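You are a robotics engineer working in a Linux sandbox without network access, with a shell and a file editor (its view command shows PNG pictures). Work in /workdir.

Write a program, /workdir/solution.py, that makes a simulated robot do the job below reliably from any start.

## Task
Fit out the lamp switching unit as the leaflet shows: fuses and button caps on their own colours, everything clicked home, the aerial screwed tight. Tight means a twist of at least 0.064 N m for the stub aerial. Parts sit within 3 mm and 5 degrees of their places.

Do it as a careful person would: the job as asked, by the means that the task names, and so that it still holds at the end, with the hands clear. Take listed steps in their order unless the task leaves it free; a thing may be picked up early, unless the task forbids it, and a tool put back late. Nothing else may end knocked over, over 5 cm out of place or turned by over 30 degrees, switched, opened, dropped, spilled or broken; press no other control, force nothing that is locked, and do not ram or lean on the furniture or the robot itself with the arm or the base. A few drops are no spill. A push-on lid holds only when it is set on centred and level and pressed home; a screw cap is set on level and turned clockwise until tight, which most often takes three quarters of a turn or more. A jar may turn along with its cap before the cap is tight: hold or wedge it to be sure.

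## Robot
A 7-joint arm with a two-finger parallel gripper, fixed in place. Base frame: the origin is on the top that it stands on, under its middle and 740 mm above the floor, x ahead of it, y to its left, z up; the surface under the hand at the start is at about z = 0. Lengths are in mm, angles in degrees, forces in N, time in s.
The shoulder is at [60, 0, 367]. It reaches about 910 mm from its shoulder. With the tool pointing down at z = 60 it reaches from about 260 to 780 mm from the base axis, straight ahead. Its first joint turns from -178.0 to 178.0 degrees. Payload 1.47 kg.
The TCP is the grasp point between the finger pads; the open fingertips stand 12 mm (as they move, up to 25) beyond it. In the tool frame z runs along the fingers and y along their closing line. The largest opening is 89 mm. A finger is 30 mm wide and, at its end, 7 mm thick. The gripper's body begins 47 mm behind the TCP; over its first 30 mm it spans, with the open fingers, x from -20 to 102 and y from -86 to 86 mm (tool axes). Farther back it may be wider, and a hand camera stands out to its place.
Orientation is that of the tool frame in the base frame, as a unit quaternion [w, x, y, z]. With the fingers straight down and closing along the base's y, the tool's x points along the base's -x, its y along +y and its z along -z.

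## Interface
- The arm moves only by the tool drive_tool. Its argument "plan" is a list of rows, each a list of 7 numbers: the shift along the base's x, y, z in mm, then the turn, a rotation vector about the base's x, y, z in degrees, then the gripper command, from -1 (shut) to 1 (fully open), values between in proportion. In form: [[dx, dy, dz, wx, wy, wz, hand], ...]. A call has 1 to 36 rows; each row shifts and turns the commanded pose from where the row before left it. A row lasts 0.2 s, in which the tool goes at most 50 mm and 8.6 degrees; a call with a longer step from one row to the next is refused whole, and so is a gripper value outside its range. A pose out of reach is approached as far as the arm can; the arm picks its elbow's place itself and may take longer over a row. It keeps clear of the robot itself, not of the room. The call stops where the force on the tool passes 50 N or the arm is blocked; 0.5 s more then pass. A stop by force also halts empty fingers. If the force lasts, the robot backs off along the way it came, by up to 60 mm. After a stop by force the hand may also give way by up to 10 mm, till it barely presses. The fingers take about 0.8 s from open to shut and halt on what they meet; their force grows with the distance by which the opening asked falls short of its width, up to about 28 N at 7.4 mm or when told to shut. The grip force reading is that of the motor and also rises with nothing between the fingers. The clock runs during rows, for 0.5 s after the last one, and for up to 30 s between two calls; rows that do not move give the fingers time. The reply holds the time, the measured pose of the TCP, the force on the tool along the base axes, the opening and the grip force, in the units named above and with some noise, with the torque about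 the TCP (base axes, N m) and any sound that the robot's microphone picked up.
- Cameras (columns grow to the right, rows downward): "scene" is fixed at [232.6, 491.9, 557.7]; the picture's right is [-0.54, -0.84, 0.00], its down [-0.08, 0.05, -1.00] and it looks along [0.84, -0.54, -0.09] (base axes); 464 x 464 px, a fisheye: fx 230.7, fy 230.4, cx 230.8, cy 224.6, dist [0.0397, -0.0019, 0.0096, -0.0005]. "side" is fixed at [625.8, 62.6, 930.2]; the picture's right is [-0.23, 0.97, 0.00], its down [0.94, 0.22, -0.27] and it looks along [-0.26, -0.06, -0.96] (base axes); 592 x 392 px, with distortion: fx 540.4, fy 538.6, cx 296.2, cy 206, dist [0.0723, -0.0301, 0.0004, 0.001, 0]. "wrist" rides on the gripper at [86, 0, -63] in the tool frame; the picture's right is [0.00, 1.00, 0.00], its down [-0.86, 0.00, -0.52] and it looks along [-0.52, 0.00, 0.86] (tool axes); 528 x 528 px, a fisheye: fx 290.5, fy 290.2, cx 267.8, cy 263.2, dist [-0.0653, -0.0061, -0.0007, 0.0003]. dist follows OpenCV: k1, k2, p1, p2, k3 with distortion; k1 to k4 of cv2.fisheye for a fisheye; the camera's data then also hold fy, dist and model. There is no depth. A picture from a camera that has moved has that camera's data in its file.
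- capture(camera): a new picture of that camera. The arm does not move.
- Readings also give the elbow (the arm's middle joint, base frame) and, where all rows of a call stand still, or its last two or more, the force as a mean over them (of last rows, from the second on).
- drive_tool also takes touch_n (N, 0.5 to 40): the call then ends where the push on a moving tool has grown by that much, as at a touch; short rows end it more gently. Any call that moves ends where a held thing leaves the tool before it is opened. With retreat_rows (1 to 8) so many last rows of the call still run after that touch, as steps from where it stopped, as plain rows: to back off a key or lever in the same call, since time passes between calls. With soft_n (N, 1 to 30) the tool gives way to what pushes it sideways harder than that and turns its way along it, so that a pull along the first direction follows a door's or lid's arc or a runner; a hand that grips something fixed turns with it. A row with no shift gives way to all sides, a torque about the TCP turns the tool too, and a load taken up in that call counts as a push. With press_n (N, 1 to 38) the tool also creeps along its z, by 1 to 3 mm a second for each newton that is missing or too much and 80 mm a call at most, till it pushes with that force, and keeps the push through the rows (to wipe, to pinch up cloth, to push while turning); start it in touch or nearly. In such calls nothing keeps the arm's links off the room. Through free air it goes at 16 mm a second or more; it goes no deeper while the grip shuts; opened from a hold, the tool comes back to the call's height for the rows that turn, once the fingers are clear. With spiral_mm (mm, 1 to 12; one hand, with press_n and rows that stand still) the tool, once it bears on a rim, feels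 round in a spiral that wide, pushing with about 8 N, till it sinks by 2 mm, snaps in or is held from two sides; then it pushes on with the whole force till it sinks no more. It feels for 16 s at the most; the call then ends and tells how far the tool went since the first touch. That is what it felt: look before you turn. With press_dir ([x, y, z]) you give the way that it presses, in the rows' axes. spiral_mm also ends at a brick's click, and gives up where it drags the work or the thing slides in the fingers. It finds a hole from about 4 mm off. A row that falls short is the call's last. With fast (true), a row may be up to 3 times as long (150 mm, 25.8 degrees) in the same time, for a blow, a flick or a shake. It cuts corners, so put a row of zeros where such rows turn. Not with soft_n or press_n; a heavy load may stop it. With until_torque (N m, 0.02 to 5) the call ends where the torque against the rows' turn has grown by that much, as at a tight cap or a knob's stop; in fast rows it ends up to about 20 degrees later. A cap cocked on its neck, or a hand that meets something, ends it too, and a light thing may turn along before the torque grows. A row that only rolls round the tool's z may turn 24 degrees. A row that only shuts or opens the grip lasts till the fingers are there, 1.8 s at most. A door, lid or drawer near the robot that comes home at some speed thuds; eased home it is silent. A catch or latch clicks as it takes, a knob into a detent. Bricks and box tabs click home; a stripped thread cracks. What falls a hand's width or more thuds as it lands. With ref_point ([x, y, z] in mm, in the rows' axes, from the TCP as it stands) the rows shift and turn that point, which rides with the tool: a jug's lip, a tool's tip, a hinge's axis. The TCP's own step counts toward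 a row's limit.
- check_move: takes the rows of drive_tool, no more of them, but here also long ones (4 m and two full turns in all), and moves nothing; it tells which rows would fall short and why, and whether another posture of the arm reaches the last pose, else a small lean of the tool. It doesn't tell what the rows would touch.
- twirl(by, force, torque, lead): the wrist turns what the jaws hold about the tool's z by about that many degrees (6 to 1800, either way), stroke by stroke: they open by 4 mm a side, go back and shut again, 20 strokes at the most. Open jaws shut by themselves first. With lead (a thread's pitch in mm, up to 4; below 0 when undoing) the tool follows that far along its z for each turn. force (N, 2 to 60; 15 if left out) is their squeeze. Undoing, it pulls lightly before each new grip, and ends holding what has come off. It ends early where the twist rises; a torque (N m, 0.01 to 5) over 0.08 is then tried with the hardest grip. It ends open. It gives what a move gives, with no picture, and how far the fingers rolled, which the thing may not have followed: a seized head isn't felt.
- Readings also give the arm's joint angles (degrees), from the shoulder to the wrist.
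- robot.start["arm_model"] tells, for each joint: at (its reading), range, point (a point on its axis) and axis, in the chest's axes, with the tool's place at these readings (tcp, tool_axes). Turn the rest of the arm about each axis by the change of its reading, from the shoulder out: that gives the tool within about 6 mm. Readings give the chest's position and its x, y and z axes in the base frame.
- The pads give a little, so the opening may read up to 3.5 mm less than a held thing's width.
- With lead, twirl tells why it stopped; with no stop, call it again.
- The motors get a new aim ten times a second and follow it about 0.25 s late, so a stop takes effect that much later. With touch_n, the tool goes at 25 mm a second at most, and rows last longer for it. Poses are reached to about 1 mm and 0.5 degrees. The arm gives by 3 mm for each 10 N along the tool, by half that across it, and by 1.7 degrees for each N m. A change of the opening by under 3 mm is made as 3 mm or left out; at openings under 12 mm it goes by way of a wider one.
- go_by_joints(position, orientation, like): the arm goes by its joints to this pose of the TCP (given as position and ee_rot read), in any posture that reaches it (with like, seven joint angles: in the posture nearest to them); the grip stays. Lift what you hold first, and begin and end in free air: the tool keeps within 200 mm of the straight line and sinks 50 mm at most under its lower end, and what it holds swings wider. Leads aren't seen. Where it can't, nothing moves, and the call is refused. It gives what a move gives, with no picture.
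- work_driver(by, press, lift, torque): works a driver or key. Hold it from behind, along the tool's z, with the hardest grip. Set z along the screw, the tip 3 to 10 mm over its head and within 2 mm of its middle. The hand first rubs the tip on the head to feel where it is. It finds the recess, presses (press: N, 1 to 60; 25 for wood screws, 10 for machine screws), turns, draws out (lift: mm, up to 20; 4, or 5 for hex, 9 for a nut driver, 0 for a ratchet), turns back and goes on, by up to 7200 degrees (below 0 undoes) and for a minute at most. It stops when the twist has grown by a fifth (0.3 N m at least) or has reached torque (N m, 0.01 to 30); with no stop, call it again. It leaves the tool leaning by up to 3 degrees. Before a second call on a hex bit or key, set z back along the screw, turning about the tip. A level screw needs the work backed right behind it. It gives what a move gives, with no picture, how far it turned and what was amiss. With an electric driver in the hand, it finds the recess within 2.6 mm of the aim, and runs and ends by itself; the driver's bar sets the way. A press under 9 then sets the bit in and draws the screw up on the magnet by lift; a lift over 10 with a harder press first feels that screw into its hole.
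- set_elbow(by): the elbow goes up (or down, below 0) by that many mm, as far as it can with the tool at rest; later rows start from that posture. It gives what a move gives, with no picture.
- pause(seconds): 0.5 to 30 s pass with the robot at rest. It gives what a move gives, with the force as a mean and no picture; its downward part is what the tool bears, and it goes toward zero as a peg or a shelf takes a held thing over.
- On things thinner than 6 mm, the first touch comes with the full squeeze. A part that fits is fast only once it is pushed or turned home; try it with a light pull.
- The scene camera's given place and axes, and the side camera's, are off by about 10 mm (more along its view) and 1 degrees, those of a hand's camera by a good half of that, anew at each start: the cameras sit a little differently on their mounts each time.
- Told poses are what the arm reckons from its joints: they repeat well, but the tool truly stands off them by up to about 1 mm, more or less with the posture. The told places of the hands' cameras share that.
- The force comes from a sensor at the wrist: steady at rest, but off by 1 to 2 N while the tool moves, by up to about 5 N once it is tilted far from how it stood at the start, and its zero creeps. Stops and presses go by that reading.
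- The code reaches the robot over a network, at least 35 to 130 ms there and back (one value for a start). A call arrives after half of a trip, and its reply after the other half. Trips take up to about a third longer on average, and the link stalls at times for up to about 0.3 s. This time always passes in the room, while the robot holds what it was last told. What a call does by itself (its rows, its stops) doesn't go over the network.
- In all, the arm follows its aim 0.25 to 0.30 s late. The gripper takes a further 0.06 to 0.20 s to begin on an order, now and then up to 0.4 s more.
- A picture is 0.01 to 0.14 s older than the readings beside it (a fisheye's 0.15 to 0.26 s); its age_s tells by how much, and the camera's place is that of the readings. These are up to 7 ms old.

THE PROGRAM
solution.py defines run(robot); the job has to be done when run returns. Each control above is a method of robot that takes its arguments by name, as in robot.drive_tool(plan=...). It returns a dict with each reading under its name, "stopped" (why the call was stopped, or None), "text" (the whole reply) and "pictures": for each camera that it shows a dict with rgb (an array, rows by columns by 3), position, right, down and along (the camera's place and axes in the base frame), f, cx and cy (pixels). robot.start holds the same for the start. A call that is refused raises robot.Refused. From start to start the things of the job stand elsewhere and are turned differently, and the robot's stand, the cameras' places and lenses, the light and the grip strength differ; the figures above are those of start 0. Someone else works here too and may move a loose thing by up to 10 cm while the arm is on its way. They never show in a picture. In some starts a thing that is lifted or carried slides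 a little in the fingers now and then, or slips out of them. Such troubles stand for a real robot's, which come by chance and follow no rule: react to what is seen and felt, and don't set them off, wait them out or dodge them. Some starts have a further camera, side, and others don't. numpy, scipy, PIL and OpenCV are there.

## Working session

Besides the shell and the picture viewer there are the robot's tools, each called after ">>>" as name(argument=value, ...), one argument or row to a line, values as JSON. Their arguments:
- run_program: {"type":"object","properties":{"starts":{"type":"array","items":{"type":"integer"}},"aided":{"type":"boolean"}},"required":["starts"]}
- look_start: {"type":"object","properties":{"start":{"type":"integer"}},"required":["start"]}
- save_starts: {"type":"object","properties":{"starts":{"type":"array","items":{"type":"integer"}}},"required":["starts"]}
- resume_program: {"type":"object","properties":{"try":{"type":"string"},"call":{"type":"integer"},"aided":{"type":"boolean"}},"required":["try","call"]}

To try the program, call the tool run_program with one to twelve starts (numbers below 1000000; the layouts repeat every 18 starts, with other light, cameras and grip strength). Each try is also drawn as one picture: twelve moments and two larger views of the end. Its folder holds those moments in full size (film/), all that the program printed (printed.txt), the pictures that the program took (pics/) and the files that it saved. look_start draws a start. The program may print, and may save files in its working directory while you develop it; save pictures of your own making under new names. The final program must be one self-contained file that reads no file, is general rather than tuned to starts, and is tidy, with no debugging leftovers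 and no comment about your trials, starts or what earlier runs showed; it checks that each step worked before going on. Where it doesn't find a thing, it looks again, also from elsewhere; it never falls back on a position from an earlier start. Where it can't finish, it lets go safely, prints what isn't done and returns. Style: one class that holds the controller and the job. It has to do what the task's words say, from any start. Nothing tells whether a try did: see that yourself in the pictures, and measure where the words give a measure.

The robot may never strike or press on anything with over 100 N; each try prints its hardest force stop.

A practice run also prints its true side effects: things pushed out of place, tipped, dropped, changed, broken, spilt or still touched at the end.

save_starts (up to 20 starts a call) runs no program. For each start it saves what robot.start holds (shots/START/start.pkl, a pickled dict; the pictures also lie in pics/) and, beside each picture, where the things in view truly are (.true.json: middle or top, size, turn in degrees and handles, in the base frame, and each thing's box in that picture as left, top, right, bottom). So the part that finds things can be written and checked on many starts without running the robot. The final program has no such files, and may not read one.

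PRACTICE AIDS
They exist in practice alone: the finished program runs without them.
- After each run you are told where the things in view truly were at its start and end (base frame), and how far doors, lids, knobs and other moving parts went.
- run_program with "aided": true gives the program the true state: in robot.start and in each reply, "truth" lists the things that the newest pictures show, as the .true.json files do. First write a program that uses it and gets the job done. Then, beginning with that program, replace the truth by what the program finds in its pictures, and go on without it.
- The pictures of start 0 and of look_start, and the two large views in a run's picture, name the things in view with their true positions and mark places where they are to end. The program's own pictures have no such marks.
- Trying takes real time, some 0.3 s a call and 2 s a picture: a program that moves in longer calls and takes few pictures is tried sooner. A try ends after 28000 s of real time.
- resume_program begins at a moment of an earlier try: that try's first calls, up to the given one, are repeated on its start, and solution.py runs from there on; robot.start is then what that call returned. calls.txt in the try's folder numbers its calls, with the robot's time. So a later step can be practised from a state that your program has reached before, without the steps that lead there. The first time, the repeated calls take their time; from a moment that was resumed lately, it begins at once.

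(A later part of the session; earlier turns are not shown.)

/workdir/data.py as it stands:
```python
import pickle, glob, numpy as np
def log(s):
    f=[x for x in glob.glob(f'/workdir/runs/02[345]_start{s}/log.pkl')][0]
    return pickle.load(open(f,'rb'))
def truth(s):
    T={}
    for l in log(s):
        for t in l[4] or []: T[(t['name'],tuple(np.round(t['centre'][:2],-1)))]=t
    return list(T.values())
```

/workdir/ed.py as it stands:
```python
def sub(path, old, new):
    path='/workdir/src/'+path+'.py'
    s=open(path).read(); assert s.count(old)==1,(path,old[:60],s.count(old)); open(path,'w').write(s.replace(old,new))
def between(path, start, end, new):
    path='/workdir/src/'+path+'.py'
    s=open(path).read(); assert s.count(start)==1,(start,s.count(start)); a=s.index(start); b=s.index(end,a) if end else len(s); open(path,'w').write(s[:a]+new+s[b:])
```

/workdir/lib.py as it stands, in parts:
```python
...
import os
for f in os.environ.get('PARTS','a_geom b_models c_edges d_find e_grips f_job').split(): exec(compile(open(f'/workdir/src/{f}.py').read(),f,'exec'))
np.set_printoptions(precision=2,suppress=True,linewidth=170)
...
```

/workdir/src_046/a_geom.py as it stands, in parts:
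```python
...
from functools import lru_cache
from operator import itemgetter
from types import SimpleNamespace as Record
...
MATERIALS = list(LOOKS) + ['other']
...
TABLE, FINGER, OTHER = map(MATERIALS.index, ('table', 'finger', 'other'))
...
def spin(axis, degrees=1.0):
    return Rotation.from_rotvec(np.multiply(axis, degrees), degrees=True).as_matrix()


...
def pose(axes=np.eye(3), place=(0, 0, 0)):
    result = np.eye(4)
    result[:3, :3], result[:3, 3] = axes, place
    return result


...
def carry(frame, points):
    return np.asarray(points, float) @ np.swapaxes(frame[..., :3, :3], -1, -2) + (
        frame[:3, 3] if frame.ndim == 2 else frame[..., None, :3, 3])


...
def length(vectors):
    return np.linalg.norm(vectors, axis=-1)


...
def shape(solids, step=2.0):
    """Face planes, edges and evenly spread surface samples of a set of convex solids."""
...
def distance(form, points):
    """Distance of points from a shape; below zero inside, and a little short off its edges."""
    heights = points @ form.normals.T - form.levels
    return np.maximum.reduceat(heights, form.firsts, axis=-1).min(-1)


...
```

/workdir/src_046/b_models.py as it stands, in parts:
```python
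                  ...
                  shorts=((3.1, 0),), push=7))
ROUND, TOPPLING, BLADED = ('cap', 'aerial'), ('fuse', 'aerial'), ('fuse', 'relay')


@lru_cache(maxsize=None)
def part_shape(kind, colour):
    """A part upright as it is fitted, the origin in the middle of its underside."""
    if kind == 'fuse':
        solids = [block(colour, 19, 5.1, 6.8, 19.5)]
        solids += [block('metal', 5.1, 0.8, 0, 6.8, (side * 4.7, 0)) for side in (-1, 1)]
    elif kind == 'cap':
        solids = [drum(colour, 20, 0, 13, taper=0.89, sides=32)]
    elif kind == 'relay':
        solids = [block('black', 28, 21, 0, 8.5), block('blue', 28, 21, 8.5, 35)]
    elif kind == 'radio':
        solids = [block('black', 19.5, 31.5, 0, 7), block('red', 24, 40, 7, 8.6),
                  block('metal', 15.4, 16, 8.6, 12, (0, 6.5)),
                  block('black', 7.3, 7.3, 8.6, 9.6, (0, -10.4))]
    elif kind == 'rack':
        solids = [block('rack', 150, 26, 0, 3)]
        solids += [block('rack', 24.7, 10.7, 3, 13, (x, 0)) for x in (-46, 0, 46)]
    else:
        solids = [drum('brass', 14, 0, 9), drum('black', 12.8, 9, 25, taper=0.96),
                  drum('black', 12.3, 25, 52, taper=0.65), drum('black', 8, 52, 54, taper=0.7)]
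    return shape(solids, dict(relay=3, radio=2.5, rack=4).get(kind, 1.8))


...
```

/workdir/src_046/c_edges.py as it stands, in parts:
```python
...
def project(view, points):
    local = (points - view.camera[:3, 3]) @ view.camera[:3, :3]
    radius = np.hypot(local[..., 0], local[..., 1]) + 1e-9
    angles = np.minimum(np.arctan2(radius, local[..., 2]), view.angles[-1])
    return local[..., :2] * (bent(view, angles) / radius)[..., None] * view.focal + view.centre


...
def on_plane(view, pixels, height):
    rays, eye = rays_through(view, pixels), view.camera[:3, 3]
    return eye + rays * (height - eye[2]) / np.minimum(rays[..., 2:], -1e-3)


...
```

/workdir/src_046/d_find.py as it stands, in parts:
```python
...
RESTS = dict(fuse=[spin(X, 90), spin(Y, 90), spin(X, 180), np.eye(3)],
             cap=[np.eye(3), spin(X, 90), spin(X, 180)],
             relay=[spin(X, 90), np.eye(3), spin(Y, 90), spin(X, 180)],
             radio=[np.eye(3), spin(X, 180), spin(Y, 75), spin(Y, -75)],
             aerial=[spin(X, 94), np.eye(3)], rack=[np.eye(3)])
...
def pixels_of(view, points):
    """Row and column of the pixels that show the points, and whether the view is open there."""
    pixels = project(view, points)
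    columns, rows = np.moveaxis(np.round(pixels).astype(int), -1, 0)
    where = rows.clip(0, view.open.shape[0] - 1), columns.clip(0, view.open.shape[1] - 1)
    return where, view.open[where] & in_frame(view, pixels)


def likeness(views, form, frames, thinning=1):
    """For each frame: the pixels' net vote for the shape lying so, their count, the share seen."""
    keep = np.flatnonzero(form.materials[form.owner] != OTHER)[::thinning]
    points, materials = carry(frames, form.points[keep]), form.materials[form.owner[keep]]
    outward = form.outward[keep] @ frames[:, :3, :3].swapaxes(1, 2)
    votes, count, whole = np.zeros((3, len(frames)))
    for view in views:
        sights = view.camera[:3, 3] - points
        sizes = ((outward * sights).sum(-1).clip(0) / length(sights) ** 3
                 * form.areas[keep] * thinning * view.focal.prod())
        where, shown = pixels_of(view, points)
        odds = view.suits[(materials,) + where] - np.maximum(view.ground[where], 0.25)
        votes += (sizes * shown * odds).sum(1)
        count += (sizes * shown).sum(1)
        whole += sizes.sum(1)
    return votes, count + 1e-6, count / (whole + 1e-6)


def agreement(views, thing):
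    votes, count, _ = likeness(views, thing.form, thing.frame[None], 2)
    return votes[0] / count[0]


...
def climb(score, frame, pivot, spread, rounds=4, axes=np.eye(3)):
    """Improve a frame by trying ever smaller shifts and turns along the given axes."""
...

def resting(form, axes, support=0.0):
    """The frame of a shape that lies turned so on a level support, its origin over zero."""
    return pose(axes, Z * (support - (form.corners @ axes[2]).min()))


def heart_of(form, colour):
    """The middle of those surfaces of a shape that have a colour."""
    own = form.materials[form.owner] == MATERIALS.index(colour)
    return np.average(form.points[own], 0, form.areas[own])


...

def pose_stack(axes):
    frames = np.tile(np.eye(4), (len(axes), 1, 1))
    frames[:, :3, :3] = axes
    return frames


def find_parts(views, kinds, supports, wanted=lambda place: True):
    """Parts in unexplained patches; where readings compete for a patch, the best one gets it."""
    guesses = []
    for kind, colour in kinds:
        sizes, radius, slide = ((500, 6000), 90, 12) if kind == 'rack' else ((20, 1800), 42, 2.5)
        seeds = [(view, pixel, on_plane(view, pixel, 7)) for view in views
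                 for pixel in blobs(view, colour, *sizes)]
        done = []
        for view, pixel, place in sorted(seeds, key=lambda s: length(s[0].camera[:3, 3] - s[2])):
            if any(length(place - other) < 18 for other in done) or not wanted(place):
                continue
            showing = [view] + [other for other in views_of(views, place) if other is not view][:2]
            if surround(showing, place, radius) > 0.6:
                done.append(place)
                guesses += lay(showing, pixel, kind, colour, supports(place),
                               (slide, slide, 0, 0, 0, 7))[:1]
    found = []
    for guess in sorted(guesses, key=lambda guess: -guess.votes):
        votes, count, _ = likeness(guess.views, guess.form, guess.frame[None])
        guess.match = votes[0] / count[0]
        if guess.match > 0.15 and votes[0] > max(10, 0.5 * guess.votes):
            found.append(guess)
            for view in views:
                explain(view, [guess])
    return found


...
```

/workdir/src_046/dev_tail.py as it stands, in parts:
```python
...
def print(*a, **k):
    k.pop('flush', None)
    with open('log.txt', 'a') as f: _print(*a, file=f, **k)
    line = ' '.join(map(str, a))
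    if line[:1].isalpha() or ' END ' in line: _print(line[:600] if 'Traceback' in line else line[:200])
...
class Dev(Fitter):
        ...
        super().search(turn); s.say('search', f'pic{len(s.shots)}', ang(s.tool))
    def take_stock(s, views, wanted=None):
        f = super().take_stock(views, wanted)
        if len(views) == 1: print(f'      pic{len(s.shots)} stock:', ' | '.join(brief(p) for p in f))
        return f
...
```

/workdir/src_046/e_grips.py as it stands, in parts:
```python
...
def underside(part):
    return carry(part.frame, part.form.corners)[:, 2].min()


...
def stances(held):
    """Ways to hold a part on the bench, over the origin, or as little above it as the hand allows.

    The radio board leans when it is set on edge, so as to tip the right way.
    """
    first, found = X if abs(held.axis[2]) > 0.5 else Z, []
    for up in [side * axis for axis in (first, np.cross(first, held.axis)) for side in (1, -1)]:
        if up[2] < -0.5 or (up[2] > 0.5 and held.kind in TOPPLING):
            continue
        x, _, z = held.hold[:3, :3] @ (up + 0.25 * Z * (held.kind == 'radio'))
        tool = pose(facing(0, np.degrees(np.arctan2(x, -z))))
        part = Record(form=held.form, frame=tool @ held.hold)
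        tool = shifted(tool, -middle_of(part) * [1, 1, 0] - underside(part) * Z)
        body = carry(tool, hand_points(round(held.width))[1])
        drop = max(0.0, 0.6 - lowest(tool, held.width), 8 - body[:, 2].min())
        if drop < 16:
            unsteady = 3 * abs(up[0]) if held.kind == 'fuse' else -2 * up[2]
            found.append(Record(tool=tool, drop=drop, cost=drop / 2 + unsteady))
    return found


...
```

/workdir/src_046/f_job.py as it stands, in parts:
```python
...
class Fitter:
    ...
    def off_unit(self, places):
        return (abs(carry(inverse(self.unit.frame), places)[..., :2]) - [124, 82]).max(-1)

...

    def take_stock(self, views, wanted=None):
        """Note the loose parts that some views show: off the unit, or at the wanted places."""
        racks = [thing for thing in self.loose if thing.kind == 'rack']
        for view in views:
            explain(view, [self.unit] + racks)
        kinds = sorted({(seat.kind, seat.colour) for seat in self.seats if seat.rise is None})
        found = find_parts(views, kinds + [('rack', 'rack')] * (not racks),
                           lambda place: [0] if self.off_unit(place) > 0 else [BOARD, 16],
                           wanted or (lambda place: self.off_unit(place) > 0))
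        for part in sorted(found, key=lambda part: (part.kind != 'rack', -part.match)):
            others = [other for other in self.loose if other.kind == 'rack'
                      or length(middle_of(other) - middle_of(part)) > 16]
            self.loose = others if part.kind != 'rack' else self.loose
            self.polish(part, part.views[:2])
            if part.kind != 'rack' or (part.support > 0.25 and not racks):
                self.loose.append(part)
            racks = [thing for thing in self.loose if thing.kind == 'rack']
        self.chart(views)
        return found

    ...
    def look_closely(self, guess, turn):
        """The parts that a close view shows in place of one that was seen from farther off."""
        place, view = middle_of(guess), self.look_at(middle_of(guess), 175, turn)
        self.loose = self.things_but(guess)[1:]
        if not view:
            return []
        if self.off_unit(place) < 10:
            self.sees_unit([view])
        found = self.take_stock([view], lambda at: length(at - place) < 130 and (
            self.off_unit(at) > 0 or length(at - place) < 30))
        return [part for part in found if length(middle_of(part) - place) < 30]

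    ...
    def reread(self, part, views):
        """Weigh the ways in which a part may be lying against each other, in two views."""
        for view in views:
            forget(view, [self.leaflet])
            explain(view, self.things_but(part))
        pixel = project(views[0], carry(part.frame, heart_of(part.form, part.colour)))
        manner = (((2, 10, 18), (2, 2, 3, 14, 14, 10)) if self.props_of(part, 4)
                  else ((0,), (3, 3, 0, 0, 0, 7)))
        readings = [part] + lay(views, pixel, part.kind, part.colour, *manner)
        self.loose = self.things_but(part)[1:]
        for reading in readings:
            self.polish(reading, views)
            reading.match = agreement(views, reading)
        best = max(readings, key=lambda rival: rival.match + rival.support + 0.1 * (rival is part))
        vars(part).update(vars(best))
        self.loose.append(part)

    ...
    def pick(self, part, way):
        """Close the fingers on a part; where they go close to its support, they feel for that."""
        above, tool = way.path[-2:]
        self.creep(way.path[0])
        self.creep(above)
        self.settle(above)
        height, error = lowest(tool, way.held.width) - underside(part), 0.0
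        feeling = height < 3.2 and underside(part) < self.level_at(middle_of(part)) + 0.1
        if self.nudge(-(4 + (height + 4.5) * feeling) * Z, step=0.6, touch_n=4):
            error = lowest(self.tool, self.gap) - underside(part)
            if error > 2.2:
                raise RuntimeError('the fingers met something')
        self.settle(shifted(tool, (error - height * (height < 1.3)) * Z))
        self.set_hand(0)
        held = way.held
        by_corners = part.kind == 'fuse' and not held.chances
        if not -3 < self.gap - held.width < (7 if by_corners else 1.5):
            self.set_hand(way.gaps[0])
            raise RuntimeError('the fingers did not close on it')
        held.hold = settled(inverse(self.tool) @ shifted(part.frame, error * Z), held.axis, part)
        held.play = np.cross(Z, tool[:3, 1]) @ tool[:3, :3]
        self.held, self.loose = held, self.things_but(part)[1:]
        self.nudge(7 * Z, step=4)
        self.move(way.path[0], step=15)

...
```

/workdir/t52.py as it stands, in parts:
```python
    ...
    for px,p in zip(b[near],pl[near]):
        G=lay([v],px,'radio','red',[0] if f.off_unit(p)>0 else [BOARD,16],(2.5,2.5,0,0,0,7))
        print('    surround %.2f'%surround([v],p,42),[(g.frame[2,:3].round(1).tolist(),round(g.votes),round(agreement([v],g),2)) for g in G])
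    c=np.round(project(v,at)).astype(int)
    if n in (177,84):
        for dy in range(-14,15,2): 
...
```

```bash
cd /workdir && python - <<'EOF'
from ed import *
sub('b_models','''    return shape(solids, dict(relay=3, radio=2.5, rack=4).get(kind, 1.8))
''','''    form = shape(solids, dict(relay=3, radio=2.5, rack=4).get(kind, 1.8))
    starts, ranges = form.points + 0.1 * form.outward, np.geomspace(0.7, 25, 9)[:, None, None]
    form.unhidden = np.array([distance(form, starts + ranges * sight).min(0) > 0
                              for sight in SIGHTS])
    return form
''')
sub('b_models','''ROUND, TOPPLING, BLADED = ('cap', 'aerial'), ('fuse', 'aerial'), ('fuse', 'relay')
''','''ROUND, TOPPLING, BLADED = ('cap', 'aerial'), ('fuse', 'aerial'), ('fuse', 'relay')
SIGHTS = np.array([spin(Z, 137.5 * count) @ [np.sqrt(1 - z * z), 0, z]
                   for count, z in enumerate(np.linspace(-0.995, 0.995, 200))])
''')
sub('b_models','''    """A part upright as it is fitted, the origin in the middle of its underside."""
''','''    """A part upright as it is fitted, the origin in the middle of its underside.

    For each of the evenly spread SIGHTS it tells which samples the part doesn't hide itself.
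    """
''')
between('d_find','def likeness(views, form, frames, thinning=1):','def agreement(','''def apparent(view, form, frames, keep):
    """Some surface samples of a shape at each frame, and how many pixels each one covers."""
    points, axes = carry(frames, form.points[keep]), frames[:, :3, :3]
    sights = (view.camera[:3, 3] - points) @ axes
    sizes = (form.outward[keep] * sights).sum(-1).clip(0) / length(sights) ** 3 * form.areas[keep]
    if hasattr(form, 'unhidden'):
        sizes *= form.unhidden[(sights.mean(1) @ SIGHTS.T).argmax(1)][:, keep]
    return points, sizes * view.focal.prod()


def likeness(views, form, frames, thinning=1):
    """For each frame: the pixels' net vote for the shape lying so, their count, the share seen."""
    keep = np.flatnonzero(form.materials[form.owner] != OTHER)[::thinning]
    votes, count, whole = np.zeros((3, len(frames)))
    for view in views:
        points, sizes = apparent(view, form, frames, keep)
        where, shown = pixels_of(view, points)
        odds = (view.suits[(form.materials[form.owner[keep]],) + where]
                - np.maximum(view.ground[where], 0.25))
        votes += thinning * (sizes * shown * odds).sum(1)
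        count += thinning * (sizes * shown).sum(1)
        whole += thinning * sizes.sum(1)
    return votes, count + 1e-6, count / (whole + 1e-6)


''')
between('d_find','def heart_of(form, colour):','def pose_stack','''def hearts_of(view, form, colour, frames):
    """For a shape at each frame, the middle of what a view shows of its colour."""
    own = np.flatnonzero(form.materials[form.owner] == MATERIALS.index(colour))
    points, sizes = apparent(view, form, frames, own)
    return np.average(points, 1, np.repeat(sizes[..., None] + 1e-6, 3, 2))


def adjust(part, views, spread, rounds):
    """A reading of a part in some views, moved about till their pixels suit it best."""
    votes, frame = climb(lambda frames: likeness(views, part.form, frames, 2)[0], part.frame,
                         part.form.points.mean(0), spread, rounds)
    return Record(**dict(vars(part), frame=frame, views=views, votes=votes))


def lay(views, pixel, kind, colour, supports, spread):
    """The ways for a part to lie so that its colour shows at a pixel of the first view.

    There is one for each side that it may rest on, the likeliest first.
    """
    def best_on(axes, support):
        frames = pose(place=on_plane(views[0], pixel, support)) @ yaws @ resting(form, axes)
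        hearts = hearts_of(views[0], form, colour, frames)
        frames[:, :3, 3] += on_plane(views[0], pixel, hearts[:, 2:]) - hearts
        first = frames[likeness(views, form, frames, 2)[0].argmax()]
        return adjust(Record(kind=kind, colour=colour, form=form, frame=first), views, spread,
                      3 if spread[0] < 3 and max(spread) < 8 else 5)

    form, yaws = part_shape(kind, colour), pose_stack(spin(Z * np.arange(0, 360, 15)[:, None]))
    found = [max((best_on(axes, support) for support in supports), key=attrgetter('votes'))
             for axes in RESTS[kind]]
    for part in found[1:]:
        part.votes -= 0.08 * abs(part.votes)
    return sorted(found, key=lambda part: -part.votes)


''')
sub('d_find','''def resting(form, axes, support=0.0):
    """The frame of a shape that lies turned so on a level support, its origin over zero."""
    return pose(axes, Z * (support - (form.corners @ axes[2]).min()))
''','''def resting(form, axes):
    """The frame of a shape that lies turned so on the bench top, its origin over zero."""
    return pose(axes, -Z * (form.corners @ axes[2]).min())
''')
sub('a_geom','from operator import itemgetter','from operator import attrgetter, itemgetter')
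sub('d_find','''def find_parts(views, kinds, supports, wanted=lambda place: True):
    """Parts in unexplained patches; where readings compete for a patch, the best one gets it."""
    guesses = []
    for kind, colour in kinds:
        sizes, radius, slide = ((500, 6000), 90, 12) if kind == 'rack' else ((20, 1800), 42, 2.5)
''','''def find_parts(views, kinds, supports, wanted, expected):
    """Parts in unexplained patches; where readings compete for a patch, the best one gets it."""
    guesses = [adjust(part, views, (2.5, 2.5, 0, 0, 0, 5), 3) for part in expected]
    for kind, colour in kinds:
        sizes, radius = ((500, 6000), 90) if kind == 'rack' else ((20, 1800), 42)
        slide = dict(rack=12, radio=5).get(kind, 2.5)
''')
sub('f_job','def take_stock(self, views, wanted=None):','def take_stock(self, views, wanted=None, expected=()):')
sub('f_job','''wanted or (lambda place: self.off_unit(place) > 0))''','''wanted or (lambda place: self.off_unit(place) > 0), expected)''')
sub('f_job','''            self.off_unit(at) > 0 or length(at - place) < 30))''','''            self.off_unit(at) > 0 or length(at - place) < 30), [guess])''')
sub('f_job','''        pixel = project(views[0], carry(part.frame, heart_of(part.form, part.colour)))
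''','''        pixel = project(views[0], hearts_of(views[0], part.form, part.colour, part.frame[None])[0])
''')
sub('f_job','''else ((0,), (3, 3, 0, 0, 0, 7)))''','''else ((0,), (2.5, 2.5, 0, 0, 0, 7)))''')
sub('e_grips','''            unsteady = 3 * abs(up[0]) if held.kind == 'fuse' else -2 * up[2]
''','''            unsteady = dict(fuse=3 * abs(up[0]), radio=4 - 6 * up[2]).get(held.kind, -2 * up[2])
''')
sub('f_job','''            if error > 2.2:
''','''            if error > 2.2 + max(0, length(tool[:3, 3]) - 500) / 200:  # the arm sags far out
''')
sub('dev_tail','''    def take_stock(s, views, wanted=None):
        f = super().take_stock(views, wanted)''','''    def take_stock(s, views, wanted=None, expected=()):
        f = super().take_stock(views, wanted, expected)''')
s=open('t52.py').read().replace("if n in (177,84):","if 0:").replace("(2.5,2.5,0,0,0,7)","(5,5,0,0,0,7)").replace("round(agreement([v],g),2)","round(float(agreement([v],g)),2)"); open('t52.py','w').write(s)
EOF
time python t52.py; python - <<'EOF'
import os,time; os.chdir('/workdir')
from lib import *
for k,c in (('fuse','red'),('cap','blue'),('relay','blue'),('radio','red'),('aerial','brass'),('rack','rack')):
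    t=time.time(); f=part_shape(k,c); print(k,len(f.points),round(time.time()-t,2))
EOF
```

```text
84 blobs [[ 403.  -77.    7.]
 [ 424.  -81.    7.]
 [ 423. -104.    7.]
 [ 400.  -97.    7.]] big [array([403., -77.,   7.]), array([ 423., -104.,    7.])]
    surround 0.77 [([1.0, 0.0, 0.3], 461, 0.34), ([0.0, 0.0, -1.0], 276, 0.13), ([-1.0, 0.0, 0.3], 100, 0.05), ([0.0, 0.0, 1.0], -48, -0.02)]
    surround 0.84 [([0.0, 0.0, -1.0], 814, 0.32), ([1.0, 0.0, 0.3], 299, 0.2), ([-1.0, 0.0, 0.3], 164, 0.13), ([0.0, 0.0, 1.0], -394, -0.14)]
    surround 0.79 [([0.0, 0.0, -1.0], 536, 0.22), ([1.0, 0.0, 0.3], 503, 0.36), ([-1.0, 0.0, 0.3], 494, 0.31), ([0.0, 0.0, 1.0], -289, -0.15)]
    surround 0.81 [([1.0, 0.0, 0.3], 589, 0.37), ([-1.0, 0.0, 0.3], 515, 0.32), ([0.0, 0.0, -1.0], 314, 0.15), ([0.0, 0.0, 1.0], -67, -0.03)]
86 blobs [[412. -89.   7.]] big [array([412., -89.,   7.])]
    surround 1.00 [([0.0, 0.0, -1.0], 870, 0.42), ([-1.0, 0.0, 0.3], 324, 0.24), ([1.0, 0.0, 0.3], 270, 0.21), ([0.0, 0.0, 1.0], 170, 0.08)]
88 blobs [[412. -88.   7.]] big [array([412., -88.,   7.])]
    surround 1.00 [([0.0, 0.0, -1.0], 890, 0.43), ([-1.0, 0.0, 0.3], 289, 0.22), ([1.0, 0.0, 0.3], 223, 0.14), ([0.0, 0.0, 1.0], 145, 0.06)]
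82 blobs [[420. -95.   7.]] big [array([420., -95.,   7.])]
    surround 1.00 [([1.0, 0.0, 0.3], 158, 0.3), ([0.0, 0.0, -1.0], 154, 0.16), ([-1.0, 0.0, 0.3], 115, 0.29), ([0.0, 0.0, 1.0], -117, -0.12)]
177 blobs [[ 432. -207.    7.]] big [array([ 432., -207.,    7.])]
    surround 1.00 [([1.0, 0.0, 0.3], 292, 0.19), ([-1.0, 0.0, 0.3], 226, 0.15), ([0.0, 0.0, 1.0], -903, -0.35), ([0.0, 0.0, -1.0], -1159, -0.46)]
178 blobs [[ 433. -206.    7.]] big [array([ 433., -206.,    7.])]
    surround 1.00 [([1.0, 0.0, 0.3], 88, 0.13), ([-1.0, 0.0, 0.3], 78, 0.12), ([0.0, 0.0, 1.0], -379, -0.33), ([0.0, 0.0, -1.0], -525, -0.48)]
217 blobs [[ 503. -148.    7.]] big [array([ 503., -148.,    7.])]
    surround 1.00 [([1.0, 0.0, 0.3], 329, 0.23), ([-1.0, 0.0, 0.3], 242, 0.17), ([0.0, 0.0, 1.0], -896, -0.35), ([0.0, 0.0, -1.0], -1108, -0.46)]
218 blobs [[ 504. -147.    7.]] big [array([ 504., -147.,    7.])]
    surround 1.00 [([1.0, 0.0, 0.3], 65, 0.1), ([-1.0, 0.0, 0.3], 51, 0.08), ([0.0, 0.0, -1.0], -413, -0.34), ([0.0, 0.0, 1.0], -469, -0.4)]
fuse 300 0.06
cap 396 0.12
relay 510 0.09
radio 491 0.13
aerial 663 0.5
rack 687 0.19
real	0m3.706s
user	0m4.595s
sys	0m0.100s
```

```bash
cd /workdir && ls && cat build.sh && wc -l src/*.py
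```

```text
__pycache__
build.sh
data.py
ed.py
final.py
fitlib.py
geo.py
kin.py
lg.sh
lib.py
m1.py
m2.py
m3.py
m4.py
pics
runs
shots
show.py
solution.py
src
src_038
src_046
src_v1
start0
t1.py
t10.py
t11.py
t12.py
t13.py
t14.py
t15.py
t16.py
t17.py
t18.py
t19.py
t2.py
t20.py
t21.py
t22.py
t23.py
t24.py
t25.py
t26.py
t27.py
t28.py
t29.py
t3.py
t30.py
t31.py
t32.py
t33.py
t34.py
t35.py
t36.py
t37.py
t38.py
t39.py
t4.py
t40.py
t41.py
t42.py
t43.py
t44.py
t45.py
t46.py
t47.py
t48.py
t49.py
t5.py
t50.py
t51.py
t52.py
t53.py
t6.py
t7.py
t8.py
t9.py
tmp
tools.py
x1.py
xlib.py
xlib2.py
#!/bin/sh
# build.sh [tail]  -> solution.py
cd /workdir
cat src/a_geom.py src/b_models.py src/c_edges.py src/d_find.py src/e_grips.py src/f_job.py > final.py
cat final.py $1 > solution.py
python -m py_compile solution.py
   195 src/a_geom.py
   150 src/b_models.py
   186 src/c_edges.py
   359 src/d_find.py
   163 src/dev_arm.py
    39 src/dev_gather.py
    39 src/dev_hops.py
    30 src/dev_hops2.py
    22 src/dev_spiral.py
   145 src/dev_tail.py
   210 src/e_grips.py
  1044 src/f_job.py
  2582 total
```

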